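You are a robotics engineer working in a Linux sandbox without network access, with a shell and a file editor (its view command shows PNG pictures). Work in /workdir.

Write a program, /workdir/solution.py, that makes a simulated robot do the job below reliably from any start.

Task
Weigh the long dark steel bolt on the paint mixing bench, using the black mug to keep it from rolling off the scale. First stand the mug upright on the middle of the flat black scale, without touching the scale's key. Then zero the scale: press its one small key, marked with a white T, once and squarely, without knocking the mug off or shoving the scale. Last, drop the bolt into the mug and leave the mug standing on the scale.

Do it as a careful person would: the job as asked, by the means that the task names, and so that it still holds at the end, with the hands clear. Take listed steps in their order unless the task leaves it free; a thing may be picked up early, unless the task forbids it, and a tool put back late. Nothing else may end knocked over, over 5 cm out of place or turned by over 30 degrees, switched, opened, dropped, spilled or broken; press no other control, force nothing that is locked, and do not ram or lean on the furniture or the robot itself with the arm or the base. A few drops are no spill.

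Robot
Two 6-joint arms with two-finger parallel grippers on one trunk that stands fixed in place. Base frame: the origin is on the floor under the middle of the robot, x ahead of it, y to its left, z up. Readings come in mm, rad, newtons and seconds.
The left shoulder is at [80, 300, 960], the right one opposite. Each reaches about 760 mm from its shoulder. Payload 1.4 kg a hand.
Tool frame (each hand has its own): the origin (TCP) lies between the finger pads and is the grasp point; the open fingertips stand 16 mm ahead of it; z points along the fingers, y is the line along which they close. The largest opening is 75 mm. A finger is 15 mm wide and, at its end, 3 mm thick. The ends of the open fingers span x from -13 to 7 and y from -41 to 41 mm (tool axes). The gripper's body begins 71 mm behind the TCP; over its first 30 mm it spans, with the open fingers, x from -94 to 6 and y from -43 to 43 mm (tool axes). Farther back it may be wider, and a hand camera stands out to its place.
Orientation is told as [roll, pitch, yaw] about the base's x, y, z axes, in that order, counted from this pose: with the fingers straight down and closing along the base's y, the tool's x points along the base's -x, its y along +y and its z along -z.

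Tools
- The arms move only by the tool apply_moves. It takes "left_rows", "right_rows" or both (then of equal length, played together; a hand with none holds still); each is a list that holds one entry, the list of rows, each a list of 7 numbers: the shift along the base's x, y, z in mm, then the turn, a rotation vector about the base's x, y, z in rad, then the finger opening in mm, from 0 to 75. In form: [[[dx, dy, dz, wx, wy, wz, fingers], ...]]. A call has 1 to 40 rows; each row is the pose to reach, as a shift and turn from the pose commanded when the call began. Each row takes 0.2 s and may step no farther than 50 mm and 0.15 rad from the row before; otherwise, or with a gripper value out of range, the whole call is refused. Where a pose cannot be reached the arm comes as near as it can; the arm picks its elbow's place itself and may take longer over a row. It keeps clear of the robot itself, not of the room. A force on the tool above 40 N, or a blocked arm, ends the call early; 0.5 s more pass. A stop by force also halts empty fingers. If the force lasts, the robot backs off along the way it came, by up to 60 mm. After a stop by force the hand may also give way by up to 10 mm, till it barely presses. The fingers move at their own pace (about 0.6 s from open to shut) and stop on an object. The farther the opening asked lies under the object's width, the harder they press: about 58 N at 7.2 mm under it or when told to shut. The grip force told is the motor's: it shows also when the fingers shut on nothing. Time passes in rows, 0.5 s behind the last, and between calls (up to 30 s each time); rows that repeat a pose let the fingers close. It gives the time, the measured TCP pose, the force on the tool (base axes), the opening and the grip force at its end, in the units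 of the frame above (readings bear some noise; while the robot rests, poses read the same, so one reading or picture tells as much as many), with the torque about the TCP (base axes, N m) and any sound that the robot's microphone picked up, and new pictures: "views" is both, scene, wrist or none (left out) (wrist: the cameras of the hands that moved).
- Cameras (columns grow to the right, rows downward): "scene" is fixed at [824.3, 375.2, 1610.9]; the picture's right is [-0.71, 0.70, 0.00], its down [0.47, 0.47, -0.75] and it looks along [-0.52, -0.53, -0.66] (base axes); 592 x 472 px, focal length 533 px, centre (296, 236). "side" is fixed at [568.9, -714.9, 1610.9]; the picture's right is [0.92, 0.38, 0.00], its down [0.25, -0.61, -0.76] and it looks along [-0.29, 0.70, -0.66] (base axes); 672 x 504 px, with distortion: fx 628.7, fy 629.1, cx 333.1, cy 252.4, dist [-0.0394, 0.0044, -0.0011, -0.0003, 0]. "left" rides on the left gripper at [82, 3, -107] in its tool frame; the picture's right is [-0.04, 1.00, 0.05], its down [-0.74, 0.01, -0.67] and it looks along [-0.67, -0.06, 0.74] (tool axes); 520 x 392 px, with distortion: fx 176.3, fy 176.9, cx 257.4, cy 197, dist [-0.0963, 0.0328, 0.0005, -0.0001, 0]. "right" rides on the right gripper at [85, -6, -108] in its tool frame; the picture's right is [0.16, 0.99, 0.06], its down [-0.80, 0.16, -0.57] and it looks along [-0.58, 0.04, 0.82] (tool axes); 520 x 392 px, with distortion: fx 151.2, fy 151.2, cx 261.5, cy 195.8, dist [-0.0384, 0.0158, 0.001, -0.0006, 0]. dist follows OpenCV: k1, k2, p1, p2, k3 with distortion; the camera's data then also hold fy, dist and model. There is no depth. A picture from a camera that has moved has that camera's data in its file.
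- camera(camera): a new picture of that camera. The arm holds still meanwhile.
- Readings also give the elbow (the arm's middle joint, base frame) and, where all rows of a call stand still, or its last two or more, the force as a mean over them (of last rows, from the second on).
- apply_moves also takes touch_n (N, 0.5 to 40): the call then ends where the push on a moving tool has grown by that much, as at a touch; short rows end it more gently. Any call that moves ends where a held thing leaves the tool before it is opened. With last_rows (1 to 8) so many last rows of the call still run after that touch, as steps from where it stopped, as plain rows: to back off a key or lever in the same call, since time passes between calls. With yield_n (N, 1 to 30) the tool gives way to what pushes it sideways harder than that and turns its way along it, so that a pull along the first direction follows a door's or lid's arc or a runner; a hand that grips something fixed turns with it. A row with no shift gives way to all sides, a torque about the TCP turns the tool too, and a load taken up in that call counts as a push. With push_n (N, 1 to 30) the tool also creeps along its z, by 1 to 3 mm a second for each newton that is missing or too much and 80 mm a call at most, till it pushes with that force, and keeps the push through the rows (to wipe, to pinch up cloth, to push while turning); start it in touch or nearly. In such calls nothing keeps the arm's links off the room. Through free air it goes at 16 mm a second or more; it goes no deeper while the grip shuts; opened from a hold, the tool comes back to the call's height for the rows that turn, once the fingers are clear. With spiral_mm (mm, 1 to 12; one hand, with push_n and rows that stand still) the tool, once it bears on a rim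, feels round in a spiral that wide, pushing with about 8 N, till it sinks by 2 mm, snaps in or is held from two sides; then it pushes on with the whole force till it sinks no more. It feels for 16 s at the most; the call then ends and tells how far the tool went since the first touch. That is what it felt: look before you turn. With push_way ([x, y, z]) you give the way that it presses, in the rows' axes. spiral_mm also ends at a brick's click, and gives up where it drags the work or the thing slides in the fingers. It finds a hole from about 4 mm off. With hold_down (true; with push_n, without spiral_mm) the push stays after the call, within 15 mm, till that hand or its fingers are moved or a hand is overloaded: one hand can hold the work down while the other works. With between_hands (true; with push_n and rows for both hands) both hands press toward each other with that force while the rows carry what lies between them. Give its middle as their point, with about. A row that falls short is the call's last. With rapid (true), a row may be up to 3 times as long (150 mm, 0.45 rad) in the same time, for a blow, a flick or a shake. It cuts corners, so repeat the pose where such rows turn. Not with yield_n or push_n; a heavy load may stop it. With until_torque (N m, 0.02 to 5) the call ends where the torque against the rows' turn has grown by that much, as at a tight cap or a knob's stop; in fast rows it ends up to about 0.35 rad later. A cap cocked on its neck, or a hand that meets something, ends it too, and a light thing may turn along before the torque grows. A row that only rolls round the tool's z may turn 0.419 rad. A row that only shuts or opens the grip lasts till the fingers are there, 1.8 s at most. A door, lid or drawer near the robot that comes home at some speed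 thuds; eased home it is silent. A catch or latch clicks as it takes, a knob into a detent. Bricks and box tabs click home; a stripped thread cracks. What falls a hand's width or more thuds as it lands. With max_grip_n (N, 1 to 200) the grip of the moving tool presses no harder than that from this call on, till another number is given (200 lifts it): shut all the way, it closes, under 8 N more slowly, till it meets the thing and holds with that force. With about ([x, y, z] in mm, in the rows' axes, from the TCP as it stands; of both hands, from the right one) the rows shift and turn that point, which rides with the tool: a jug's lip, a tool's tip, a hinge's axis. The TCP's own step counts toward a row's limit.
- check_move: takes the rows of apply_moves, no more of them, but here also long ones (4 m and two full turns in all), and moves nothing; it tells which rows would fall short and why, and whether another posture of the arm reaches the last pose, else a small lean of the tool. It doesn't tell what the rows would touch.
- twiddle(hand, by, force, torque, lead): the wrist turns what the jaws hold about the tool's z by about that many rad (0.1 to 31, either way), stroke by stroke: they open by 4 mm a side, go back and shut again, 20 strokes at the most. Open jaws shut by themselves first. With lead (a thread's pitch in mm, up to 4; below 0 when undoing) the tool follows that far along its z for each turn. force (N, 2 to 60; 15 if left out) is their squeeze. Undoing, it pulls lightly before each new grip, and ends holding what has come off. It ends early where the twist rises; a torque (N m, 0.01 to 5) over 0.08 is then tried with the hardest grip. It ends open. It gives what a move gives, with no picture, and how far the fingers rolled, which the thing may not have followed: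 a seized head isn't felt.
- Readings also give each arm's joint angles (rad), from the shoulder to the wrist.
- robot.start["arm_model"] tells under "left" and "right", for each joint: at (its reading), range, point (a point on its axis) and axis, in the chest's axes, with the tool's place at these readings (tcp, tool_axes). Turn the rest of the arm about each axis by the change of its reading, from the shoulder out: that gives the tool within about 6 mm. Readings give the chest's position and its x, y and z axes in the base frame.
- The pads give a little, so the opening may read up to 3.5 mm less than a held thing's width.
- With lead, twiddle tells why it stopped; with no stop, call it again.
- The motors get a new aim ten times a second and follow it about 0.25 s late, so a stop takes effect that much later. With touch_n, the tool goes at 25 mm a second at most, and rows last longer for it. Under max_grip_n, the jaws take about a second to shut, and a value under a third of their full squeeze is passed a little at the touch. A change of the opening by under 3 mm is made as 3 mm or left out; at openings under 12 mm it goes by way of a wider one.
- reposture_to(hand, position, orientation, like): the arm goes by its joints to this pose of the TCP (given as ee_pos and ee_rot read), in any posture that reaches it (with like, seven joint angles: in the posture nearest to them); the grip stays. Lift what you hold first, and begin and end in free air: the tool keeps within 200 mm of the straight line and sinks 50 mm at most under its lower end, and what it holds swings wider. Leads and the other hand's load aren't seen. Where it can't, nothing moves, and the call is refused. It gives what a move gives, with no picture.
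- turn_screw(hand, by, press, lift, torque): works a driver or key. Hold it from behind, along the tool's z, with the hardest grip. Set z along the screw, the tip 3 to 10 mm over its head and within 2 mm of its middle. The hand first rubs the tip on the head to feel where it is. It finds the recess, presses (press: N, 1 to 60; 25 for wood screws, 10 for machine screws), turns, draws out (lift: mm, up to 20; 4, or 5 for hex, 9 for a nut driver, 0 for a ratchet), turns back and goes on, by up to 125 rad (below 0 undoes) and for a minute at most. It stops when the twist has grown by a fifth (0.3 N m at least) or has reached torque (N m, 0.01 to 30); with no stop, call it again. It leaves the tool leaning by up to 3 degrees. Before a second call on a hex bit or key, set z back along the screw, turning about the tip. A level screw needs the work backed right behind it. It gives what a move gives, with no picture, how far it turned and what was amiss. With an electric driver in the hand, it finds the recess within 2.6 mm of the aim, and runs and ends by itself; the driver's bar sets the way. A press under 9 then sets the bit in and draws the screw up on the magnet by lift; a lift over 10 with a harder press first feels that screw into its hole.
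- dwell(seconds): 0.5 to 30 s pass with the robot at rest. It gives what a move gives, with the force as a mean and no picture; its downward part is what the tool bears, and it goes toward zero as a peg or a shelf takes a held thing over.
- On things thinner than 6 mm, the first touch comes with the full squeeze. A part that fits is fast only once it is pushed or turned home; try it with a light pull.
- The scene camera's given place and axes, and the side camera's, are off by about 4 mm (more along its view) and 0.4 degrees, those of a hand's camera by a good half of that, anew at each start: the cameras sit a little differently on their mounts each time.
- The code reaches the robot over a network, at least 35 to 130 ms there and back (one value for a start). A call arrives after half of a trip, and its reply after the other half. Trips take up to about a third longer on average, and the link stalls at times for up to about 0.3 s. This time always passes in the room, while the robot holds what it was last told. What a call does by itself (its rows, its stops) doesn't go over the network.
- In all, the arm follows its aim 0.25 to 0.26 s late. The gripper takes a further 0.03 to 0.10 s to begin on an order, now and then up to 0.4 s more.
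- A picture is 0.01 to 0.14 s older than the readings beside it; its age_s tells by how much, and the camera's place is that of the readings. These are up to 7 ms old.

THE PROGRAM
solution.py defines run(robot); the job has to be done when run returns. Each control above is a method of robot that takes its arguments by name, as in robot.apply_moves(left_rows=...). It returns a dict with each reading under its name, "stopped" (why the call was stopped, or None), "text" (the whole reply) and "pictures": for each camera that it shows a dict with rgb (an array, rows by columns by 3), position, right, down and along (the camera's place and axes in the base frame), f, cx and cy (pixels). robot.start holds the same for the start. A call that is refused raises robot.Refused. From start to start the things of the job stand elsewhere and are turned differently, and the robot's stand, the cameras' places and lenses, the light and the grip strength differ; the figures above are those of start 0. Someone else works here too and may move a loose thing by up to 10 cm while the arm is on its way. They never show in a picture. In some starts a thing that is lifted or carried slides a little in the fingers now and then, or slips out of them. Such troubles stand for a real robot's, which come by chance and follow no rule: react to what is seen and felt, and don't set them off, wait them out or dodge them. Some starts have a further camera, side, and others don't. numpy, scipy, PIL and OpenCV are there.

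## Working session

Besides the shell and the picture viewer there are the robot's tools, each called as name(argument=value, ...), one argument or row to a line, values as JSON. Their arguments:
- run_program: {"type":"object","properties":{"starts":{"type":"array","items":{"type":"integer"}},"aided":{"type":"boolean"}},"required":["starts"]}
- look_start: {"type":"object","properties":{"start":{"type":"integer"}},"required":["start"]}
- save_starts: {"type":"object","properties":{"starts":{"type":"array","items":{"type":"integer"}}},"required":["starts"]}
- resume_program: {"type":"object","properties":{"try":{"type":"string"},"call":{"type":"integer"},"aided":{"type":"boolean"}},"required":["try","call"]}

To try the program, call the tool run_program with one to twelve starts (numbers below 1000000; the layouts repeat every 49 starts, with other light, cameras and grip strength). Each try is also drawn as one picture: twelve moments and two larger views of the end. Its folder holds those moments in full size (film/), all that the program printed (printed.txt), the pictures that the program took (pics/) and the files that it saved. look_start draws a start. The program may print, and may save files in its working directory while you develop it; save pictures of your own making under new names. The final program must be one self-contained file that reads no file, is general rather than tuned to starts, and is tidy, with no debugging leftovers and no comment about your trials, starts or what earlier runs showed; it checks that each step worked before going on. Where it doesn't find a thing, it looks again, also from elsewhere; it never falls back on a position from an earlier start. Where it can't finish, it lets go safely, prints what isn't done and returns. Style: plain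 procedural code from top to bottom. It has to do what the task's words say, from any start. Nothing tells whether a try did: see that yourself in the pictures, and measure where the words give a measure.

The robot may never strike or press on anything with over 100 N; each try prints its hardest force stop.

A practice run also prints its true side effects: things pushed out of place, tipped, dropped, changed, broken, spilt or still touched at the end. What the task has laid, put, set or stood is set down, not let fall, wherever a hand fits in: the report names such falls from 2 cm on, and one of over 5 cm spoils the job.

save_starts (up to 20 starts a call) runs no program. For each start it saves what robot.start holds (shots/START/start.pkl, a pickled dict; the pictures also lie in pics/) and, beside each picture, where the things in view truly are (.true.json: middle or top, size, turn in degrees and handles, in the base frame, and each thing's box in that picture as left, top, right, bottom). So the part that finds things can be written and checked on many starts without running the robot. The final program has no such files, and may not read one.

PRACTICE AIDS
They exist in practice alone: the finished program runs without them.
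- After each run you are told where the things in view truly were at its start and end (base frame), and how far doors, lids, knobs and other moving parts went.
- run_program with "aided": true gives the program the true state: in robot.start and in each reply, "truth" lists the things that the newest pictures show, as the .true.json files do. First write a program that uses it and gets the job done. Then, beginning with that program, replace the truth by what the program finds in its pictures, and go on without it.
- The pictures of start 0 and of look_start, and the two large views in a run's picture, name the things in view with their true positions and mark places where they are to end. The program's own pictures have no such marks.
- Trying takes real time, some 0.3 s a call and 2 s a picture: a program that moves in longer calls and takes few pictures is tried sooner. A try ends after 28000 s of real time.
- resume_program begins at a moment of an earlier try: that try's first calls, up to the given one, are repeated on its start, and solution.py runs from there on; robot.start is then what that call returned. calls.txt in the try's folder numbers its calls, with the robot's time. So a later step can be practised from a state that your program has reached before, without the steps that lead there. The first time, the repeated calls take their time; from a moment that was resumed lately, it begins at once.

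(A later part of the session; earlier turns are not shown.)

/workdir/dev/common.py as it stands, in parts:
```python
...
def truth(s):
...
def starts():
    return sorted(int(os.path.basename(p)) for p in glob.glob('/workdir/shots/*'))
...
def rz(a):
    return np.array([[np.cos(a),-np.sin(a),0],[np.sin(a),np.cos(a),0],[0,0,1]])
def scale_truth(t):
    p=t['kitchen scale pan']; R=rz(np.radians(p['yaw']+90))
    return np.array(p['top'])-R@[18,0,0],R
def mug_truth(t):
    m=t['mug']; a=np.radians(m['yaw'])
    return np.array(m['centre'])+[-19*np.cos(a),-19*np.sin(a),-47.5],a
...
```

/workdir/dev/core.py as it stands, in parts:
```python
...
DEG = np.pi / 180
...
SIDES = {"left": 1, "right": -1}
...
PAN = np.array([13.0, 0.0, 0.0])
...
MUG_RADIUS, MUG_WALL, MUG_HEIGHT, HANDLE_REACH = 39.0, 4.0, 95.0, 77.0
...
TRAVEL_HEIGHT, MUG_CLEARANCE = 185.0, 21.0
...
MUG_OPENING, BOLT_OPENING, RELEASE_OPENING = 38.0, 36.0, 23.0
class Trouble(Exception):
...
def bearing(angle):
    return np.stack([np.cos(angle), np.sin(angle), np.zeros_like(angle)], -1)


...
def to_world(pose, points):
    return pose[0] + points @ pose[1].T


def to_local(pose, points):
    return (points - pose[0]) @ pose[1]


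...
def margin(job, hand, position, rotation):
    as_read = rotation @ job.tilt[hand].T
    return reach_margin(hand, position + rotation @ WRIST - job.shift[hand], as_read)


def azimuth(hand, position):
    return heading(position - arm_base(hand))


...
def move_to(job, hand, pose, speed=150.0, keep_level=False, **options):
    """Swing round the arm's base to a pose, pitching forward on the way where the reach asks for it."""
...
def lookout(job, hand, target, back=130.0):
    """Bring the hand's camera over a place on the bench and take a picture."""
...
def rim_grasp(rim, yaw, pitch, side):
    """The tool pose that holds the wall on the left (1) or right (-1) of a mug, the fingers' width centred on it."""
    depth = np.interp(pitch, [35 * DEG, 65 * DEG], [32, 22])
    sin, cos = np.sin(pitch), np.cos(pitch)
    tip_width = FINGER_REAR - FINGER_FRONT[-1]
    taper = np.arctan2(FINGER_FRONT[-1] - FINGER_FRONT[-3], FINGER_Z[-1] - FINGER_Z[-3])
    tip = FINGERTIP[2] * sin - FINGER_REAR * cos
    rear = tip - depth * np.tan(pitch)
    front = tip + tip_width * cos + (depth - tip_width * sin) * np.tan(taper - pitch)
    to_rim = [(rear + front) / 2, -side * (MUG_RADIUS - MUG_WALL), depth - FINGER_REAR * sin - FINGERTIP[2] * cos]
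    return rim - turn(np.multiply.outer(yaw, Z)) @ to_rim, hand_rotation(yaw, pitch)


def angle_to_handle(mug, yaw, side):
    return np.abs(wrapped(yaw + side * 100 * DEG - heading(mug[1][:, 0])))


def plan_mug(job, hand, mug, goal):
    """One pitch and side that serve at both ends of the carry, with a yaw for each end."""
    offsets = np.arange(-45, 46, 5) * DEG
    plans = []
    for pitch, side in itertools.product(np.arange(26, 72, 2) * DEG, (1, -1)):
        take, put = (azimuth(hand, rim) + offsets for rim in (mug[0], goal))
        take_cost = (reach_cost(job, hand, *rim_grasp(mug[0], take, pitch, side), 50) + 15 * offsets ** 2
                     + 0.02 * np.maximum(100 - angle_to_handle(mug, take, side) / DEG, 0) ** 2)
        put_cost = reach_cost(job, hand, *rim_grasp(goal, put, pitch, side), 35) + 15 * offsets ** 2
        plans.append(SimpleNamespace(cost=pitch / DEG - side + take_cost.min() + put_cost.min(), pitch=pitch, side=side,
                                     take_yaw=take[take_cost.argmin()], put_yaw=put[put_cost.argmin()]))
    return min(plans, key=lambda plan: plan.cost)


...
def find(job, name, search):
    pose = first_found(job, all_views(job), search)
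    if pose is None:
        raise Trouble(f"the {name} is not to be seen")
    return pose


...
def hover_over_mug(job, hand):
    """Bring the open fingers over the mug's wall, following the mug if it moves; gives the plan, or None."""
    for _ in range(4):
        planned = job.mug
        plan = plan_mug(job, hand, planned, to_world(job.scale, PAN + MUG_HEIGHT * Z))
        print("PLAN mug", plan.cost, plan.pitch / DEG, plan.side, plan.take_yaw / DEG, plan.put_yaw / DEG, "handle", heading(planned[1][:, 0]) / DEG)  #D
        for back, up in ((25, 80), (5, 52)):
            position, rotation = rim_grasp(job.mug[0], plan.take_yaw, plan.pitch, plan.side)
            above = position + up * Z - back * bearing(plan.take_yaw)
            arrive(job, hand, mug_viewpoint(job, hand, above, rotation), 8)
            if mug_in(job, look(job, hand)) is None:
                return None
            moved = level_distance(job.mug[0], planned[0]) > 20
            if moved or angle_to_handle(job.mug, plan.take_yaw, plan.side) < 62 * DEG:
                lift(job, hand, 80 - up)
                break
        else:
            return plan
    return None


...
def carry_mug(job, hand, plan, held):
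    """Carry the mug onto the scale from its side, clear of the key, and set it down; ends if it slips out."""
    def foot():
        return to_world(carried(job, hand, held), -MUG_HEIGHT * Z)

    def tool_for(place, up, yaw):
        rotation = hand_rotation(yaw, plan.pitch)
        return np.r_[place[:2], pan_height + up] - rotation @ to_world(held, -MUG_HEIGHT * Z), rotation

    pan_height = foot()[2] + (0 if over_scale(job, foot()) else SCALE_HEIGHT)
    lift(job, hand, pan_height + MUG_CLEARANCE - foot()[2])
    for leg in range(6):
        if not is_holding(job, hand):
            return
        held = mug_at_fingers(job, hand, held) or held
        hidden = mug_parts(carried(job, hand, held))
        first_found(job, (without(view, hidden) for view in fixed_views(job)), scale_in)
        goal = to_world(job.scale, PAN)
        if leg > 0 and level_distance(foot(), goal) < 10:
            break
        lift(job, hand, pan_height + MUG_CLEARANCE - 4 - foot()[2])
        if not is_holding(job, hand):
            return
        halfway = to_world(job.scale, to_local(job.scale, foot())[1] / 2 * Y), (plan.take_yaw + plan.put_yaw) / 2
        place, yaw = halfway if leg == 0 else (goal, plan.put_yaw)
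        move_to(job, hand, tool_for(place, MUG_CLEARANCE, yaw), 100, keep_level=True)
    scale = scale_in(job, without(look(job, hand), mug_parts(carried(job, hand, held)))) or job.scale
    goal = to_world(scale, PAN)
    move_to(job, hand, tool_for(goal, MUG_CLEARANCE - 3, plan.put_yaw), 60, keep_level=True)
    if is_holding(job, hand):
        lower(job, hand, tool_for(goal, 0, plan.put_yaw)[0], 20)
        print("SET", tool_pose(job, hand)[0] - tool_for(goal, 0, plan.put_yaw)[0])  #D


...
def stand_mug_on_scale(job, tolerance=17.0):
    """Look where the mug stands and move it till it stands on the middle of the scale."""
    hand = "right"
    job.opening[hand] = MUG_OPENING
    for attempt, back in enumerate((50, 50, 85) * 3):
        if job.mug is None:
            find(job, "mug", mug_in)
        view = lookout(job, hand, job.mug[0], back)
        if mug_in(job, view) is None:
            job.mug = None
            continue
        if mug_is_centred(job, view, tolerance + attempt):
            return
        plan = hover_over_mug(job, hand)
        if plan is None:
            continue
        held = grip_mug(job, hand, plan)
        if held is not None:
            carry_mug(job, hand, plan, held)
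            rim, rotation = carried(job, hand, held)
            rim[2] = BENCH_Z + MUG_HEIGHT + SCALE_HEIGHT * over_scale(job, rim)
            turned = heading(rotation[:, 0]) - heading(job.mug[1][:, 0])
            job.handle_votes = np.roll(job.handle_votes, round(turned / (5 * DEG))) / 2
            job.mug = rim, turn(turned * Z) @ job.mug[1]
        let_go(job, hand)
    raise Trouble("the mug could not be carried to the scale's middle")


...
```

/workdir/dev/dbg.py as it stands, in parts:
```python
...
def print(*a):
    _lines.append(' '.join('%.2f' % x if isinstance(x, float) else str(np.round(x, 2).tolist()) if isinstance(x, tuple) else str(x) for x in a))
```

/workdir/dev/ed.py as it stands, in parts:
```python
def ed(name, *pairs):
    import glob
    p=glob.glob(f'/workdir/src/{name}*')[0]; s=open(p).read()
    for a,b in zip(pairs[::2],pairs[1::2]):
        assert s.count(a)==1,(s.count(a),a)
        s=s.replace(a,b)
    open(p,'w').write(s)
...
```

View /workdir/runs/020_start43/film.png

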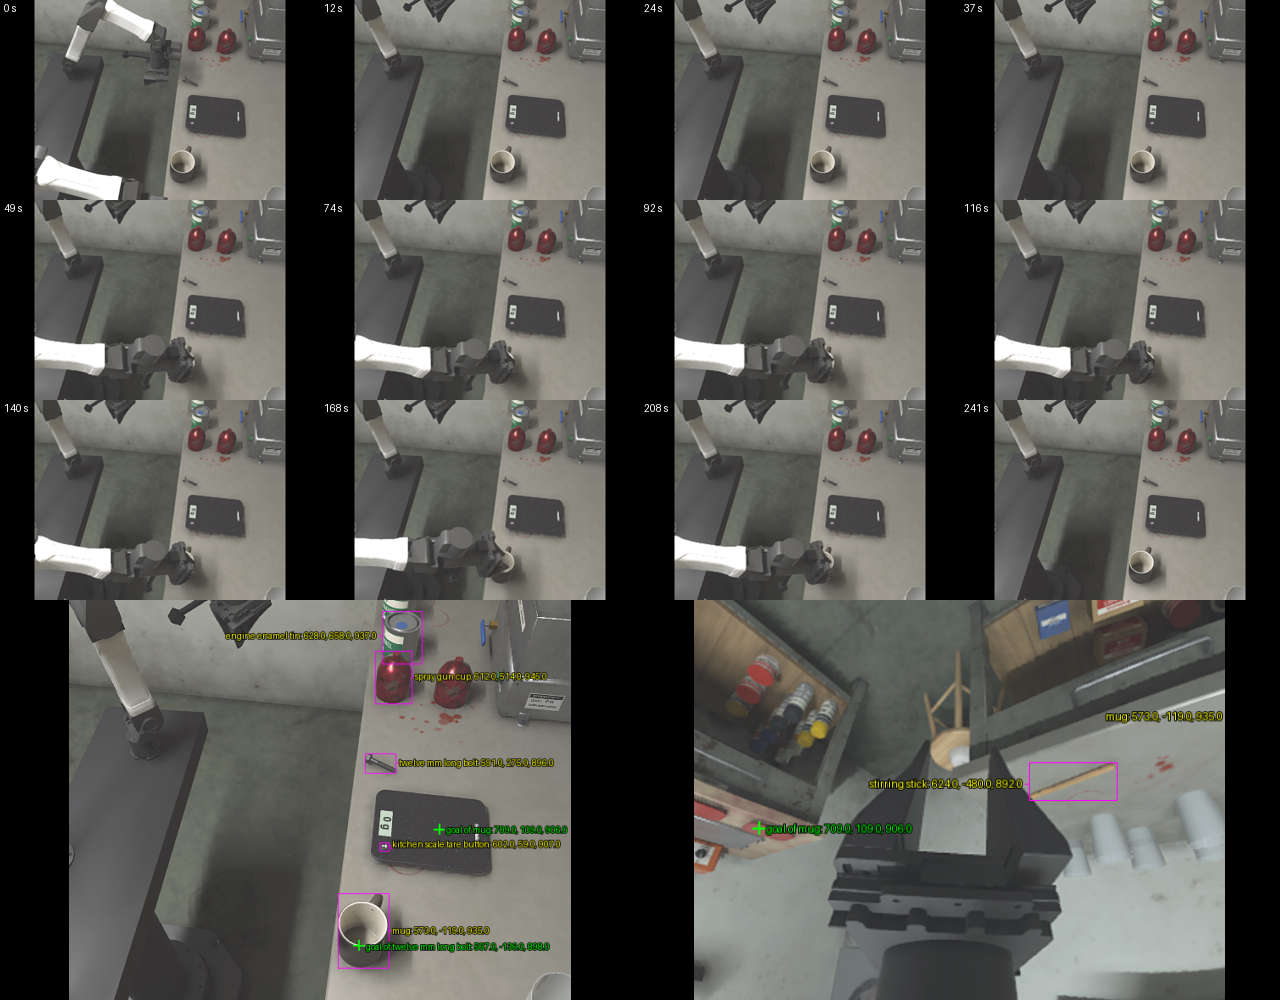

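```bash
cd /workdir && cut -c1-200 runs/020_start43/calls.txt | head -90; ls runs/020_start43 runs/020_start43/pics | head -80; ls shots | tr '\n' ' '; cat dev/build.sh; ls dev
```

```text
1 2.6 s apply_moves
2 6.1 s apply_moves
3 8.8 s apply_moves
4 12.4 s apply_moves
5 12.4 s camera
6 12.7 s camera
7 12.9 s camera
8 18.3 s apply_moves
9 18.3 s camera
10 23.9 s apply_moves
11 24.0 s camera
12 30.2 s apply_moves
13 30.3 s camera
14 36.9 s apply_moves
15 37.0 s camera
16 37.1 s camera
17 43.0 s apply_moves
18 43.0 s camera
19 46.7 s apply_moves
20 46.8 s camera
21 48.6 s apply_moves
22 48.7 s camera
23 50.1 s apply_moves
24 50.9 s apply_moves
25 51.6 s apply_moves
26 52.4 s apply_moves
27 53.2 s apply_moves
28 53.9 s apply_moves
29 54.7 s apply_moves
30 55.5 s apply_moves
31 56.2 s apply_moves
32 57.4 s apply_moves
33 58.8 s apply_moves
34 60.0 s apply_moves
35 61.1 s apply_moves
36 64.7 s apply_moves
37 64.8 s camera
38 68.2 s apply_moves
39 68.3 s camera
40 70.1 s apply_moves
41 70.2 s camera
42 71.6 s apply_moves
43 72.4 s apply_moves
44 73.2 s apply_moves
45 73.9 s apply_moves
46 74.7 s apply_moves
47 75.5 s apply_moves
48 76.2 s apply_moves
49 77.0 s apply_moves
50 78.2 s apply_moves
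51 79.5 s apply_moves
52 80.7 s apply_moves
53 81.9 s apply_moves
54 85.7 s apply_moves
55 85.7 s camera
56 89.6 s apply_moves
57 89.6 s camera
58 91.7 s apply_moves
59 91.7 s camera
60 93.0 s apply_moves
61 93.7 s apply_moves
62 94.5 s apply_moves
63 95.3 s apply_moves
64 96.0 s apply_moves
65 96.8 s apply_moves
66 97.6 s apply_moves
67 98.3 s apply_moves
68 99.5 s apply_moves
69 100.9 s apply_moves
70 102.0 s apply_moves
71 103.2 s apply_moves
72 106.7 s apply_moves
73 106.8 s camera
74 110.2 s apply_moves
75 110.3 s camera
76 112.3 s apply_moves
77 112.4 s camera
78 113.8 s apply_moves
79 114.6 s apply_moves
80 115.3 s apply_moves
81 116.1 s apply_moves
82 116.9 s apply_moves
83 117.7 s apply_moves
84 118.4 s apply_moves
85 119.2 s apply_moves
86 120.4 s apply_moves
87 121.8 s apply_moves
88 122.9 s apply_moves
89 124.1 s apply_moves
90 127.6 s apply_moves
runs/020_start43:
calls.txt
film
film.png
pics
printed.txt
solution.py

runs/020_start43/pics:
000_left.json
000_left.png
000_right.json
000_right.png
000_scene.json
000_scene.png
000_side.json
000_side.png
007_scene.json
007_scene.png
008_scene.json
008_scene.png
009_side.json
009_side.png
012_left.json
012_left.png
015_scene.json
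015_scene.png
018_right.json
018_right.png
021_scene.json
021_scene.png
022_scene.json
022_scene.png
025_right.json
025_right.png
027_right.json
027_right.png
030_right.json
030_right.png
047_right.json
047_right.png
050_right.json
050_right.png
052_right.json
052_right.png
069_right.json
069_right.png
071_right.json
071_right.png
074_right.json
074_right.png
090_right.json
090_right.png
093_right.json
093_right.png
095_right.json
095_right.png
112_right.json
112_right.png
116_right.json
116_right.png
118_right.json
118_right.png
134_right.json
134_right.png
136_right.json
136_right.png
138_right.json
138_right.png
154_right.json
154_right.png
156_right.json
156_right.png
159_right.json
159_right.png
175_right.json
175_right.png
178_right.json
178_right.png
180_right.json
0 1 10 11 12 13 14 15 16 17 18 19 2 20 21 22 23 24 25 26 27 28 29 3 30 31 32 33 34 35 36 37 38 39 4 5 6 7 8 9 #!/bin/bash
# build.sh [debug]
cd /workdir; cat src/[0-9]*.py > dev/core.py
if [ -n "$1" ]; then cat dev/core.py dev/$1.py > solution.py; fi
build.sh
common.py
core.py
dbg.py
disp.py
ed.py
exp1.py
final_v1.py
inj.py
logs.py
m1.py
m2.py
m3.py
m4.py
m5.py
m6.py
m7.py
m8.py
m9.py
noside.py
pics.py
sum.py
t_527.py
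t_chg.py
t_cup.py
t_cup2.py
t_disp.py
t_fixed.py
t_key.py
t_marg.py
t_mug.py
t_path.py
t_pivot.py
t_scale.py
tmp.py
tr.sh
track.py
vis0.py
```

```bash
cd /workdir/dev && python disp.py '020*'
```

```text
020_start40 dwells [72, 132] calls 140
020_start41 dwells [69, 121] calls 129
020_start42 dwells [84, 139] calls 145
020_start43 dwells [] calls 184
020_start44 dwells [79, 139] calls 147
020_start45 dwells [76, 133] calls 139
020_start46 dwells [71, 127] calls 133
020_start47 dwells [68, 121] calls 127
020_start48 dwells [75, 132] calls 138
```

View /workdir/view/a.png

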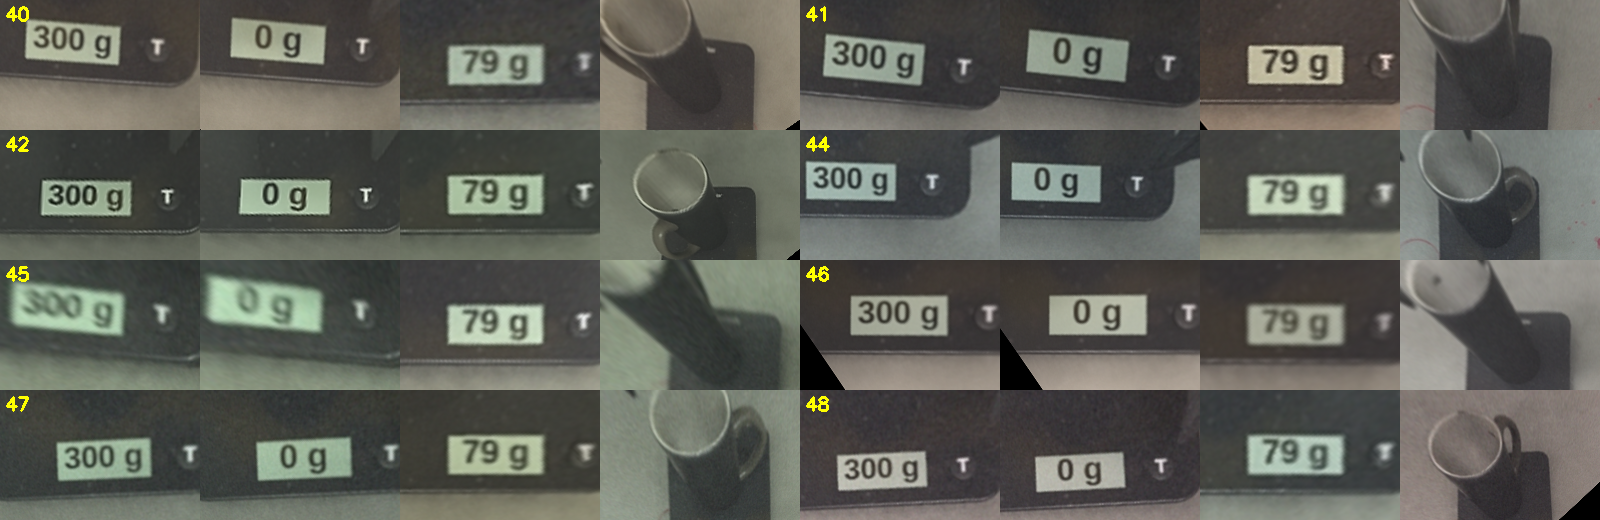

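```bash
cd /workdir && dev/build.sh dbg && cat dev/dbg.py dev/tr.sh dev/pics.py dev/ed.py dev/common.py && grep -n '#D$' dev/core.py
```

```text
import pickle as _pickle, traceback as _tb, builtins as _bi
np.set_printoptions(suppress=True, precision=1, linewidth=200)
_run = run
class _Spy:
    def __init__(s, r):
        s.r = r; s.start = r.start; s.Refused = r.Refused; s.log = [('start', {}, r.start)]; s.last = r.start
    def __getattr__(s, name):
        def call(**kw):
            try:
                out = getattr(s.r, name)(**kw)
            except s.Refused as e:
                print('REFUSED', name, e); raise
            s.log.append((name, kw, out)); n = len(s.log) - 1
            if name == 'apply_moves':
                h = 'left' if 'left_rows' in kw else 'right'; rows = kw[h + '_rows'][0]
                extra = [k + ':' + str(v) for k, v in out.items() if 'reach' in k or 'sound' in k or 'heard' in k]
                print(' #%d t%.0f' % (n, out['time']), h[0], len(rows), 'cmd', np.array(rows[-1][:3]), 'got', np.array(out[h + '_ee_pos']) - s.last[h + '_ee_pos'],
                      'at', np.array(out[h + '_ee_pos']), 'F', np.array(out[h + '_force']), 'g', rows[-1][6], out[h + '_gripper_width'], out['stopped'] or '', *extra)
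                s.last = out
            else:
                print(' #%d' % n, name, *kw.values())
            return out
        return call
def run(robot):
    spy = _Spy(robot)
    try:
        _run(spy)
    except Exception:
        print('CRASH', _tb.format_exc())
    _pickle.dump(spy.log, open('log.pkl', 'wb'))
    open('trace.txt', 'w').write('\n'.join(_lines) + '\n')
    for l in _lines:
        if l.startswith(('CRASH', 'Not done', 'REFUSED')): _bi.print(l[-600:])
_lines = []
def print(*a):
    _lines.append(' '.join('%.2f' % x if isinstance(x, float) else str(np.round(x, 2).tolist()) if isinstance(x, tuple) else str(x) for x in a))
#!/bin/bash
# tr.sh RUN_startN [from to]: compact trace;  G=regex to filter
for f in /workdir/runs/$1; do echo "== $(basename $f)"
if [ -z "$2" ]; then awk '/^ #/{n=$1} /^[A-Z]/{print n, $0; next} /stopped|heard|reach|^  /{print}' $f/trace.txt | grep -E "${G:-.}"; else sed -n "/^ #$2 /,/^ #$3 /p" $f/trace.txt; fi | sed 's/  */ /g; s/\[ /[/g' | cut -c1-${W:-200}; done
from common import *
import sys
k=float(sys.argv[1]); ims=[];lab=[]
for a in sys.argv[2:]:
    if '_' in a:
        r,s=a.split('_'); L=pickle.load(open(f'/workdir/runs/{r}_start{s}/log.pkl','rb')); continue
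    a,_,z=a.partition('z')
    for n,p in L[int(a)][2]['pictures'].items():
        im=p['rgb']
        if z: 
            z=float(z); h,w=im.shape[:2]; im=im[int(h/2-h/2/z):int(h/2+h/2/z),int(w/2-w/2/z):int(w/2+w/2/z)]
        ims.append((255*(cv2.resize(im,(int(520*k),int(392*k)),interpolation=cv2.INTER_CUBIC if z else cv2.INTER_AREA)/255.)**.8).astype(np.uint8)); lab.append(s+':'+a)
montage(ims,min(len(ims),int(1700/(520*k))),'/workdir/view/a.png',lab)
def ed(name, *pairs):
    import glob
    p=glob.glob(f'/workdir/src/{name}*')[0]; s=open(p).read()
    for a,b in zip(pairs[::2],pairs[1::2]):
        assert s.count(a)==1,(s.count(a),a)
        s=s.replace(a,b)
    open(p,'w').write(s)
def fn(name, func, text):
    import glob,re
    p=glob.glob(f'/workdir/src/{name}*')[0]; s=open(p).read()
    m=re.search(r'^def '+func+r'\(.*?(?=\n\n\n|\n*\Z)',s,re.S|re.M)
    s=s[:m.start()]+text.strip('\n')+s[m.end():]
    open(p,'w').write(s)
import pickle, json, glob, os, numpy as np, cv2
def load(s):
    return pickle.load(open(f'/workdir/shots/{s}/start.pkl','rb'))
def truth(s):
    out={}
    allt=[]
    for f in sorted(glob.glob(f'/workdir/shots/{s}/pics/*.true.json')):
        for t in json.load(open(f))['things']:
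            out.setdefault(t['name'],t)
            key=(t['name'],tuple(t.get('centre',t.get('top'))))
            if key not in [k for k,_ in allt]: allt.append((key,t))
    out['_all']=[t for _,t in allt]
    return out
def starts():
    return sorted(int(os.path.basename(p)) for p in glob.glob('/workdir/shots/*'))
def montage(ims, cols, path, labels=None):
    h=max(i.shape[0] for i in ims); w=max(i.shape[1] for i in ims)
    rows=(len(ims)+cols-1)//cols
    M=np.zeros((rows*h,cols*w,3),np.uint8)
    for k,i in enumerate(ims):
        if i.ndim==2: i=np.dstack([i]*3)
        i=np.ascontiguousarray(i).copy()
        if labels is not None: cv2.putText(i,str(labels[k]),(5,20),0,0.6,(255,255,0),2)
        M[k//cols*h:k//cols*h+i.shape[0],k%cols*w:k%cols*w+i.shape[1]]=i
    cv2.imwrite(path,M[...,::-1])
from scipy.spatial.transform import Rotation as Rot
np.set_printoptions(suppress=True,precision=2,linewidth=200)
R0=np.diag([-1.,1,-1])
def toolR(rot): return Rot.from_euler('xyz',rot).as_matrix()@R0
def proj(p,X):
    X=np.atleast_2d(np.asarray(X,float))
    R=np.array([p['right'],p['down'],p['along']])
    c=(X-p['position'])@R.T
    x=c[:,0]/c[:,2]; y=c[:,1]/c[:,2]
    k1,k2,p1,p2,k3=p.get('dist',[0]*5)
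    r=x*x+y*y; g=1+k1*r+k2*r*r+k3*r**3
    xd=x*g+2*p1*x*y+p2*(r+2*x*x); yd=y*g+p1*(r+2*y*y)+2*p2*x*y
    return np.c_[xd*p['f']+p['cx'],yd*p.get('fy',p['f'])+p['cy']]
def crop(im,c,r,k,gamma=1.0):
    M=np.array([[k,0,-k*(c[0]-r)],[0,k,-k*(c[1]-r)]],float)
    o=cv2.warpAffine(im,M,(int(2*r*k),int(2*r*k)),flags=cv2.INTER_CUBIC)
    if gamma!=1: o=(255*(o/255.)**gamma).astype(np.uint8)
    return o
def rz(a):
    return np.array([[np.cos(a),-np.sin(a),0],[np.sin(a),np.cos(a),0],[0,0,1]])
def scale_truth(t):
    p=t['kitchen scale pan']; R=rz(np.radians(p['yaw']+90))
    return np.array(p['top'])-R@[18,0,0],R
def mug_truth(t):
    m=t['mug']; a=np.radians(m['yaw'])
    return np.array(m['centre'])+[-19*np.cos(a),-19*np.sin(a),-47.5],a
def rect(p,o,ax,ay,xs,ys):
    X,Y=np.meshgrid(xs,ys)
    P=o+X.reshape(-1,1)*ax+Y.reshape(-1,1)*ay
    u=proj(p,P).astype(np.float32).reshape(*X.shape,2)
    return cv2.remap(p['rgb'],u[...,0],u[...,1],cv2.INTER_CUBIC)
def show(c,v,centre,r,size,outs=(),gamma=.8):
    u=c.project(v,np.array(centre,float)); k=size/(2*r)
    im=v['rgb'].copy(); m=np.isnan(v['grey']); im[m]=im[m]*[1,.8,.8]+[30,0,0]
    o=np.ascontiguousarray(crop(np.clip(im,0,255).astype(np.uint8),u,r,k,gamma))
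    for ol,pose in outs:
        e,_=c.find_edges(v,ol,pose,3)
        for q,f in zip(c.project(v,c.to_world(pose,e['points'])),e['found']&(abs(e['miss'])<1.5)):
            cv2.circle(o,tuple(np.round((q-u+r)*k).astype(int)),1,(0,255,0) if f else (255,0,255),-1)
    return o
588:    print("CHANGE", score[best], middles[best], yaws[best[1]] / DEG)  #D
609:    print("CUPS", *[np.r_[grid[place][0, :2], score[place]] for place in peaks(score, 3, 25)])  #D
997:        print("SCALE", view["name"], seen and seen[0] - job.scale[0], seen and turn_vector(seen[1] @ job.scale[1].T) / DEG, *[support(view, scale_outline, p) for p in poses])  #D
1001:        print("SCALE NEW", job.scale[0], heading(seen[1][:, 0]) / DEG)  #D
1017:            print("CAL", hand, job.shift[hand], turn_vector(job.tilt[hand]) / DEG)  #D
1060:    print("MUG", view["name"], seen and seen[0], seen and seen[1][:2, 2] / DEG, tuple(f[0] for f in fits))  #D
1071:    print("BOLT", view["name"], seen and seen[0], seen and heading(seen[1][:, 2]) / DEG)  #D
1098:    print("DIGITS", view["name"], scale and display_digits(view, scale))  #D
1147:    print("HELD", pose and pose[0], pose and pose[1][:2, 2] / DEG, tuple(support(view, mug_outline, p)[0] for p in poses), pose and in_hand(job, hand, pose)[0])  #D
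1156:        print("PLAN mug", plan.cost, plan.pitch / DEG, plan.side, plan.take_yaw / DEG, plan.put_yaw / DEG, "handle", heading(planned[1][:, 0]) / DEG)  #D
1216:        print("SET", tool_pose(job, hand)[0] - tool_for(goal, 0, plan.put_yaw)[0])  #D
1224:    print("CENTRED", to_local(scale, job.mug[0] - MUG_HEIGHT * Z) - PAN)  #D
1278:    print("KEY", key - to_world(scale, KEY), closer is not None and closer - key)  #D
1289:        print("PLAN press", hand, plans[hand][0], Rotation.from_matrix(plans[hand][1] @ FINGERS_DOWN).as_euler("ZXY") / DEG)  #D
1293:            print("PRESS", clicked, tool_pose(job, hand)[0] - at_key)  #D
1336:        print("DOWN", tool_pose(job, hand)[0] - position)  #D
1348:    print("DEEP", tool_pose(job, hand)[0] - position)  #D
1349:    look(job, hand)  #D
1351:    print("GRIP", width(job, hand))  #D
1355:    look(job, hand)  #D
1366:            print("PLAN release", Rotation.from_matrix(rotation @ FINGERS_DOWN).as_euler("ZXY") / DEG, lowest - job.mug[0][2])  #D
1382:            print("IN", tool_pose(job, hand)[0] - position)  #D
1383:            look(job, "scene")  #D
1400:        print("PLAN bolt", hand, cost, np.array(grasp) / [DEG, DEG, DEG, 1])  #D
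```

run_program(
  starts=[43],
  aided=true,
)

```text
start 43: the program ran to its end; ended at 241 s after 186 calls; force stops 0; side effects: none; picture: runs/021_start43/film.png
truly, at the start (base frame, mm): mug middle [576.0, -117.0, 935.0], turned 71.0 degrees; kitchen scale pan top [709.0, 109.0, 906.0], turned -93.0 degrees; kitchen scale tare button middle [602.0, 59.0, 907.0], slid to -0.0 (shut 0.0, open 2.0); twelve mm long bolt middle [591.0, 275.0, 896.0], turned -113.0 degrees; stirring stick middle [624.0, -480.0, 892.0], turned -81.0 degrees; spray gun cup middle [612.0, 514.0, 945.0], turned -105.0 degrees; mixing bench right drawer middle [696.0, -307.0, 748.0], slid to 0.0 (shut 0.0, open 336.0); kitchen scale middle [691.0, 110.0, 897.0], turned -93.0 degrees; mixing bench middle drawer middle [724.0, 316.0, 748.0], slid to 0.0 (shut 0.0, open 336.0); spray gun cup middle [751.0, 508.0, 945.0], turned -106.0 degrees; engine enamel tin middle [628.0, 658.0, 937.0], turned -106.0 degrees
truly, at the end (base frame, mm): mug middle [575.0, -118.0, 935.0], turned 70.0 degrees; kitchen scale pan top [709.0, 109.0, 906.0], turned -93.0 degrees; kitchen scale tare button middle [602.0, 59.0, 907.0], slid to -0.0 (shut 0.0, open 2.0); twelve mm long bolt middle [591.0, 275.0, 896.0], turned -113.0 degrees; spray gun cup middle [612.0, 514.0, 945.0], turned -105.0 degrees; stirring stick middle [624.0, -480.0, 892.0], turned -81.0 degrees; engine enamel tin middle [628.0, 658.0, 937.0], turned -106.0 degrees
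truly, parts that move: kitchen scale tare button slides from 0 (shut) to 2 (open) mm: -0 at the start, -0 to -0 on the way, -0 at the end; mixing bench right drawer slides from 0 (shut) to 336 (open) mm: 0 at the start, 0 to 0 on the way, 0 at the end; mixing bench middle drawer slides from 0 (shut) to 336 (open) mm: 0 at the start, 0 to 0 on the way, 0 at the end
Not done: stand the mug on the scale; zero the scale; drop the bolt into the mug; see that the mug still stands on the scale. Reason: the mug could not be carried to the scale's middle.
```

save_starts(
  starts=[40,41,42,43,44,45,46,47,48],
)

```text
shots/40: start.pkl, pics/000_scene.true.json, pics/000_right.true.json, pics/000_left.true.json, pics/000_side.true.json
shots/41: start.pkl, pics/000_scene.true.json, pics/000_right.true.json, pics/000_left.true.json, pics/000_side.true.json
shots/42: start.pkl, pics/000_scene.true.json, pics/000_right.true.json, pics/000_left.true.json, pics/000_side.true.json
shots/43: start.pkl, pics/000_scene.true.json, pics/000_right.true.json, pics/000_left.true.json, pics/000_side.true.json
shots/44: start.pkl, pics/000_scene.true.json, pics/000_right.true.json, pics/000_left.true.json, pics/000_side.true.json
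shots/45: start.pkl, pics/000_scene.true.json, pics/000_right.true.json, pics/000_left.true.json, pics/000_side.true.json
shots/46: start.pkl, pics/000_scene.true.json, pics/000_right.true.json, pics/000_left.true.json, pics/000_side.true.json
shots/47: start.pkl, pics/000_scene.true.json, pics/000_right.true.json, pics/000_left.true.json, pics/000_side.true.json
shots/48: start.pkl, pics/000_scene.true.json, pics/000_right.true.json, pics/000_left.true.json, pics/000_side.true.json
```

```bash
cd /workdir && dev/tr.sh '021*' | head -30; dev/tr.sh '021*' 17 40; cd dev && python pics.py 1.0 021_43 18 20 22; python - <<'E'
from common import *
import core as c
from types import SimpleNamespace
job=SimpleNamespace(shift={h:np.zeros(3) for h in c.SIDES},tilt={h:np.eye(3) for h in c.SIDES})
for s in starts():
    t=truth(s); sc=scale_truth(t); m,a=mug_truth(t); dz=880+18-sc[0][2]
    sc=(sc[0]+[0,0,dz],sc[1]); mug=(m+[0,0,95+dz],rz(a)); goal=c.to_world(sc,c.PAN+95*c.Z)
    o=[]
    for h in c.SIDES:
        p=c.plan_mug(job,h,mug,goal)
        o.append('%s c%4.0f p%2.0f s%2d mt%4.0f mp%4.0f'%(h[0],p.cost,p.pitch/c.DEG,p.side,c.margin(job,h,*c.rim_grasp(mug[0],p.take_yaw,p.pitch,p.side)),c.margin(job,h,*c.rim_grasp(goal,p.put_yaw,p.pitch,p.side))))
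    if p.pitch>45*c.DEG: print(s,mug[0][:2].round(),goal[:2].round(),*o)
E
```

```text
== 021_start43
#5 SCALE NEW [693.9 113.7 898. ] -3.04
#11 SCALE scene [-0. 0.1 -0. ] [-0. 0. 0.] [0.81, 1.0] [0.81, 1.0]
#11 CAL left [9.1 1.9 -11.1] [-3.2 3.3 -1.3]
#15 SCALE scene [-0.1 0. -0. ] [-0. 0. 0.] [0.81, 1.0] [0.81, 1.0]
#15 CAL right [-6.7 -4.2 -4.8] [-1. -0.4 0.2]
#16 MUG scene [572.6 -127.4 975. ] [-0. 0.] [0.77]
#18 MUG right [573.3 -131.9 975.6] [-0.6 0.1] [0.87, 0.87]
#18 PLAN mug 1690.03 70.00 -1 18.13 17.56 handle 70.00
#20 MUG right [572. -134.2 979.9] [0.8 0. ] [0.95, 0.95]
#22 MUG right [568.4 -132.2 980.7] [0.8 -0.1] [0.93, 0.81]
#37 MUG right [571.1 -133. 973.8] [0.1 0.2] [0.89, 0.89]
#37 PLAN mug 1690.03 70.00 -1 18.10 17.56 handle 70.00
#40 MUG right [571.5 -134.5 981. ] [0.7 -0.1] [0.95, -0.01]
#42 MUG right [567.8 -132.5 981.4] [-0.1 -0.7] [0.99, 0.79]
#56 MUG right [571.6 -132.5 975.3] [-0. 0.3] [0.88, 0.88]
#56 PLAN mug 1690.03 70.00 -1 18.13 17.56 handle 70.00
#58 MUG right [571.8 -134.6 979.8] [0.7 -0. ] [0.95, 0.95]
#60 MUG right [567.6 -133.1 981.4] [0. -0.7] [0.93, 0.79]
#74 MUG right [571.8 -132.1 975.1] [-0.2 0. ] [0.88, 0.91]
#74 PLAN mug 1690.03 70.00 -1 18.16 17.56 handle 70.00
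#77 MUG right [571.8 -134.2 979.8] [0.9 -0.1] [0.94, 0.94]
#79 MUG right [567.7 -132.4 981.3] [0.2 -0.5] [0.93, 0.79]
#94 MUG right [571.6 -132.4 976. ] [-0.3 0.1] [0.87, 0.86]
#94 PLAN mug 1690.03 70.00 -1 18.14 17.56 handle 70.00
#97 MUG right [571.2 -134.8 980. ] [0.7 0. ] [0.96, 0.96]
#99 MUG right [567.7 -132.5 981. ] [0.6 -0.5] [0.82, 0.75]
#113 MUG right [572. -133.2 975.2] [-0.3 0.1] [0.87, 0.87]
#113 PLAN mug 1690.03 70.00 -1 18.05 17.56 handle 70.00
#115 MUG right [571.4 -134.5 980. ] [0.7 -0.1] [0.95, 0.95]
== 021_start43
 #17 t44 r 26 cmd [262.1 327.9 8. ] got [258.3 327. 10.6] at [514.9 -145.2 1072.3] F [5.8 1.9 5.2] g 38.00 37.90 
 #18 camera right
MUG right [573.3 -131.9 975.6] [-0.6 0.1] [0.87, 0.87]
PLAN mug 1690.03 70.00 -1 18.13 17.56 handle 70.00
 #19 t47 r 14 cmd [-7.6 -46.5 -23.2] got [-5.6 -44.7 -28.1] at [509.3 -189.9 1044.2] F [4.7 1.2 2.4] g 38.00 37.90 
 #20 camera right
MUG right [572. -134.2 979.9] [0.8 0. ] [0.95, 0.95]
 #21 t49 r 6 cmd [92.1 27.2 -19.3] got [87.8 25.2 -16.9] at [597.1 -164.7 1027.3] F [-5.7 -1.7 -1.1] g 38.00 37.90 
 #22 camera right
MUG right [568.4 -132.2 980.7] [0.8 -0.1] [0.93, 0.81]
 #23 t51 r 4 cmd [5.4 5.6 -15.6] got [7.4 5.3 -11.9] at [604.5 -159.4 1015.4] F [-1.9 -0.8 0.8] g 38.00 37.90 
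 #24 t51 r 1 cmd [-1. 0.1 -8. ] got [0.3 0.9 -3. ] at [604.8 -158.5 1012.4] F [-0.5 -0.5 2.8] g 38.00 37.90 
 #25 t52 r 1 cmd [-1.1 -0.3 -8. ] got [-1.4 -0.3 -10.3] at [603.4 -158.8 1002.1] F [1.2 -0.4 2.1] g 38.00 37.90 
 #26 t53 r 1 cmd [-0.4 -0.2 -8. ] got [-0.7 -0.1 -7.4] at [602.7 -158.9 994.7] F [0. -0.7 1.9] g 38.00 37.90 
 #27 t54 r 1 cmd [-0.1 -0.1 -7. ] got [1.8 0.3 -1.1] at [604.5 -158.6 993.6] F [-2.1 0.2 2.3] g 38.00 37.90 
 #28 t54 r 1 cmd [-0. -0. -2.5] got [1. 0. -0.3] at [605.5 -158.6 993.3] F [-0.1 0.9 3.1] g 38.00 37.90 
 #29 t55 r 1 cmd [-0. -0. -2.5] got [1.5 -0.6 -0.3] at [607. -159.2 993. ] F [-1. -0.6 0.3] g 38.00 37.90 
 #30 t56 r 1 cmd [-0. 0. -2.5] got [0.7 1.1 -0.5] at [607.7 -158.1 992.5] F [-0.8 -0.5 1.9] g 38.00 37.90 
 #31 t57 r 3 cmd [0. 0. 0.] got [0. 0. 0.] at [607.7 -158.1 992.5] F [-1.1 -0.8 2.4] g 38.00 37.90 
 #32 t59 r 4 cmd [-10.9 -3.6 40. ] got [-15.4 -4.8 11.6] at [592.3 -162.9 1004.1] F [3.9 0.9 -2.5] g 38.00 37.90 
 #33 t60 r 3 cmd [-22.7 -7.4 25. ] got [-19.6 -5.6 33.1] at [572.7 -168.5 1037.2] F [3.8 1.1 -1.5] g 38.00 37.90 
 #34 t61 r 3 cmd [0. 0. 31.7] got [-1.9 -1. 22.4] at [570.8 -169.5 1059.6] F [2.3 1. -1.2] g 38.00 37.90 
 #35 t64 r 13 cmd [-48. 21. 9.3] got [-50.3 20. 22.3] at [520.5 -149.5 1081.9] F [-2.6 -1.5 -2. ] g 38.00 37.90 
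 #36 t65 r 2 cmd [2. 0.9 -12.5] got [0.9 0. -9.7] at [521.4 -149.5 1072.2] F [-10.6 -4. -5.7] g 38.00 37.90 
 #37 camera right
MUG right [571.1 -133. 973.8] [0.1 0.2] [0.89, 0.89]
PLAN mug 1690.03 70.00 -1 18.10 17.56 handle 70.00
 #38 t69 r 14 cmd [-16.3 -43.2 -24.8] got [-13.2 -39.9 -33.2] at [508.2 -189.4 1039. ] F [5.3 2.2 0.2] g 38.00 37.90 
 #39 t70 r 2 cmd [-2.8 -3.1 7.8] got [-2.5 -3.7 7.5] at [505.7 -193.1 1046.5] F [6.9 1.7 0.7] g 38.00 37.90 
 #40 camera right
1 [508. -74.] [537.  98.] l c  45 p44 s 1 mt  43 mp  87 r c  54 p54 s 1 mt 142 mp  39
5 [ 615. -213.] [588. -39.] l c1252 p70 s 1 mt -36 mp  77 r c  47 p46 s 1 mt  65 mp  38
9 [ 676. -280.] [595.  72.] l c2993 p70 s-1 mt-124 mp 120 r c  64 p62 s-1 mt  73 mp  38
12 [ 453. -163.] [543.  28.] l c  52 p50 s 1 mt  45 mp  79 r c  45 p46 s 1 mt 127 mp  43
16 [ 444. -133.] [499. 120.] l c  44 p44 s 1 mt  47 mp 124 r c  51 p50 s 1 mt 114 mp  37
17 [ 604. -262.] [572.  73.] l c1762 p70 s-1 mt -62 mp 139 r c  59 p56 s-1 mt 118 mp  35
21 [ 499. -129.] [522.  86.] l c  52 p52 s 1 mt  44 mp 126 r c  51 p50 s-1 mt 152 mp  41
24 [ 601. -187.] [548.  33.] l c 713 p70 s 1 mt  -9 mp 142 r c  47 p48 s 1 mt  81 mp  42
26 [608. -92.] [531.  56.] l c  67 p64 s 1 mt  30 mp 150 r c  47 p48 s 1 mt  51 mp  42
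30 [ 607. -131.] [569.  64.] l c 123 p70 s-1 mt  21 mp 138 r c  56 p54 s 1 mt  89 mp  35
37 [ 549. -259.] [636.   9.] l c1003 p70 s 1 mt -24 mp  60 r c  62 p62 s 1 mt 129 mp  37
38 [ 541. -197.] [512.  66.] l c  74 p70 s 1 mt  25 mp 131 r c  45 p46 s 1 mt 127 mp  43
43 [ 570. -135.] [704. 109.] l c  70 p68 s-1 mt  41 mp  36 r c1413 p70 s-1 mt 131 mp -48
45 [ 506. -119.] [595.  65.] l c  51 p52 s 1 mt  47 mp  60 r c  61 p60 s 1 mt 129 mp  35
46 [ 531. -145.] [506.  99.] l c  62 p60 s-1 mt  42 mp 144 r c  49 p48 s 1 mt 134 mp  37
```

View /workdir/view/a.png

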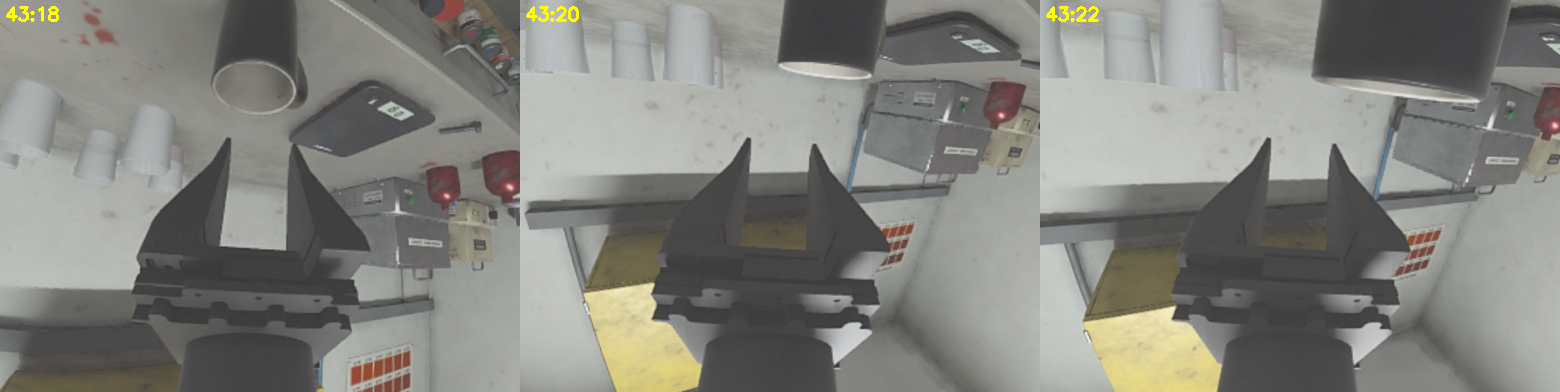

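```bash
cd /workdir/dev && python - <<'E'
from common import *
import core as c
from types import SimpleNamespace
job=SimpleNamespace(shift={h:np.zeros(3) for h in c.SIDES},tilt={h:np.eye(3) for h in c.SIDES})
rows=[]
for s in starts():
    t=truth(s); sc=scale_truth(t); m,a=mug_truth(t)
    b=np.array(t['twelve mm long bolt']['centre']) if 'twelve mm long bolt' in t else np.full(3,np.nan)
    pts=[m,c.to_world(sc,c.PAN),c.to_world(sc,c.KEY),b]
    d=[[np.hypot(p[0]-80,p[1]-sg*300) for sg in (1,-1)] for p in pts]
    rows.append([s,*np.ravel(d),min(max(d[0][0],d[1][0]),max(d[0][1],d[1][1])),*c.to_local(sc,m)[:2],*c.to_local(sc,b)[:2]])
rows=np.array(rows)
print('s mugL mugR panL panR keyL keyR boltL boltR best  mugxy boltxy')
print(rows[np.argsort(-rows[:,9])][:16].round())
print(np.nanmin(rows,0).round(),np.nanmax(rows,0).round(),sep='\n')
t=truth(43); sc=scale_truth(t); m,a=mug_truth(t); dz=898-sc[0][2]
sc=(sc[0]+[0,0,dz],sc[1]); mug=(m+[0,0,95+dz],rz(a)); goal=c.to_world(sc,c.PAN+95*c.Z)
h='left'
for pitch in range(50,72,4):
    for side in (1,-1):
        off=np.arange(-45,46,5)*c.DEG
        o=[]
        for rim,hr in ((mug[0],50),(goal,35)):
            y=c.azimuth(h,rim)+off
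            P,R=c.rim_grasp(rim,y,pitch*c.DEG,side)
            mm=np.minimum(c.margin(job,h,P,R),c.margin(job,h,P+hr*c.Z,R))
            o+=[mm.max().round(),(y[mm.argmax()]/c.DEG).round()]
        print(pitch,side,np.array(o), (c.angle_to_handle(mug,o[1]*c.DEG,side)/c.DEG).round())
E
grep -h "PLAN mug" ../runs/01[0-9]*/trace.txt | awk '$4>55' | sort -u -k4,5 | head; grep -l "PLAN mug [0-9.]* 6[0-9]" ../runs/*/trace.txt
```

```text
s mugL mugR panL panR keyL keyR boltL boltR best  mugxy boltxy
[[  43.  655.  517.  653.  746.  575.  634.  512.  769.  655. -108. -251. -109.  160.]
 [  37.  730.  471.  628.  636.  579.  523.  607.  782.  636.  -88. -263.   66.  192.]
 [   9.  831.  596.  563.  636.  516.  522.  367.  710.  636.   50. -359. -105.  252.]
 [  17.  768.  525.  542.  618.  477.  507.  456.  771.  618.   68. -332.  -41.  245.]
 [  30.  681.  553.  543.  609.  494.  496.  429.  670.  609.   37. -197.  -43.  162.]
 [  45.  598.  463.  566.  631.  498.  521.  450.  731.  598.  -59. -191.  -71.  205.]
 [  21.  600.  453.  491.  587.  436.  477.  492.  708.  587.  -10. -215.   56.  130.]
 [  46.  633.  477.  471.  583.  423.  472.  488.  780.  583.   21. -245.   89.  205.]
 [  26.  658.  567.  513.  575.  473.  462.  326.  613.  575.   74. -156. -103.  182.]
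 [  24.  713.  533.  539.  575.  482.  464.  405.  693.  575.   81. -216.  -68.  226.]
 [   5.  741.  542.  611.  571.  581.  460.  484.  689.  571.   19. -176.    8.  241.]
 [   1.  568.  484.  499.  606.  451.  494.  480.  733.  568.  -34. -168.   50.  154.]
 [  12.  594.  397.  537.  567.  479.  457.  495.  676.  567.  -57. -199.   13.  150.]
 [  38.  678.  472.  491.  566.  439.  456.  395.  645.  566.   47. -263.  -36.  150.]
 [  16.  566.  400.  456.  593.  401.  484.  380.  758.  566.  -51. -251.  -23.  241.]
 [  25.  713.  407.  605.  560.  564.  447.  489.  738.  560.  -78. -242.    2.  299.]]
[   0.  566.  316.  456.  431.  401.  318.  326.  437.  439. -108. -359. -109.  124.]
[  48.  855.  596.  655.  746.  630.  634.  607.  794.  655.   81. -149.   94.  314.]
50 1 [-33. -25. -36.  -1.] 4.0
50 -1 [-33. -55. -36. -31.] 134.0
54 1 [-18. -25. -21.  -1.] 4.0
54 -1 [-18. -55. -21. -31.] 134.0
58 1 [ -4. -25.  -7.  -1.] 4.0
58 -1 [ -4. -55.  -7. -31.] 134.0
62 1 [  9. -25.   7.  -1.] 4.0
62 -1 [  9. -55.   7. -31.] 134.0
66 1 [ 21. -25.  19.  -1.] 4.0
66 -1 [ 21. -55.  19. -31.] 134.0
70 1 [ 31. -25.  28.  -1.] 4.0
70 -1 [ 31. -55.  28. -31.] 134.0
PLAN mug 57.30 56.00 -1 3.42 30.60 handle 90.00
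PLAN mug 55.98 56.00 1 13.41 22.26 handle -70.00
PLAN mug 57.38 58.00 1 21.12 44.38 handle -140.00
PLAN mug 66.34 62.00 -1 2.45 25.25 handle 80.00
PLAN mug 65.44 62.00 1 3.35 37.66 handle -140.00
../runs/007_start37/trace.txt
../runs/008_start30/trace.txt
../runs/008_start9/trace.txt
../runs/009_start30/trace.txt
../runs/017_start499/trace.txt
../runs/017_start527/trace.txt
../runs/018_start1017/trace.txt
../runs/018_start527/trace.txt
```

```bash
cd /workdir/dev && python - <<'E'
from ed import *
ed('45',
'''    depth = np.interp(pitch, [35 * DEG, 65 * DEG], [32, 22])
''','''    depth = np.interp(pitch / DEG, [35, 60, 70], [32, 23.7, 15])
''',
'''(depth - tip_width * sin) * np.tan(taper - pitch)''','''(depth - tip_width * sin) * np.tan(max(taper - pitch, 0))''',
'''def plan_mug(job, hand, mug, goal):
    """One pitch and side that serve at both ends of the carry, with a yaw for each end."""
''','''def plan_mug(job, hand):
    """One pitch and side that serve at both ends of the carry, with a yaw for each end."""
    mug, goal = job.mug, to_world(job.scale, PAN + MUG_HEIGHT * Z)
''',
'np.arange(26, 72, 2) * DEG','np.arange(26, 70, 2) * DEG')
ed('50',
'plan_mug(job, hand, planned, to_world(job.scale, PAN + MUG_HEIGHT * Z))','plan_mug(job, hand)',
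'''        halfway = to_world(job.scale, to_local(job.scale, foot())[1] / 2 * Y), (plan.take_yaw + plan.put_yaw) / 2
        place, yaw = halfway if leg == 0 else (goal, plan.put_yaw)
        move_to(job, hand, tool_for(place, MUG_CLEARANCE, yaw), 100, keep_level=True)
''','''        move_to(job, hand, tool_for(goal, MUG_CLEARANCE, plan.put_yaw) if leg else halfway(), 100, keep_level=True)
''',
'''    pan_height = foot()[2] + (0 if''','''    def halfway():
        beside = to_world(job.scale, to_local(job.scale, foot())[1] / 2 * Y)
        position, rotation = tool_for(beside, MUG_CLEARANCE, (plan.take_yaw + plan.put_yaw) / 2)
        too_far = max(20 - margin(job, hand, position, rotation), 0)
        return position - too_far * bearing(azimuth(hand, position)), rotation

    pan_height = foot()[2] + (0 if''',
'''    hand = "right"
    job.opening[hand] = MUG_OPENING
    for attempt''','''    for attempt''',
'''            find(job, "mug", mug_in)
        view = lookout(job, hand, job.mug[0], back)
''','''            find(job, "mug", mug_in)
        hand = min(SIDES, key=lambda hand: plan_mug(job, hand).cost + 8 * SIDES[hand])
        job.opening[hand] = MUG_OPENING
        view = lookout(job, hand, job.mug[0], back)
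''')
E
cd .. && dev/build.sh dbg
```

```text
(no output)
```

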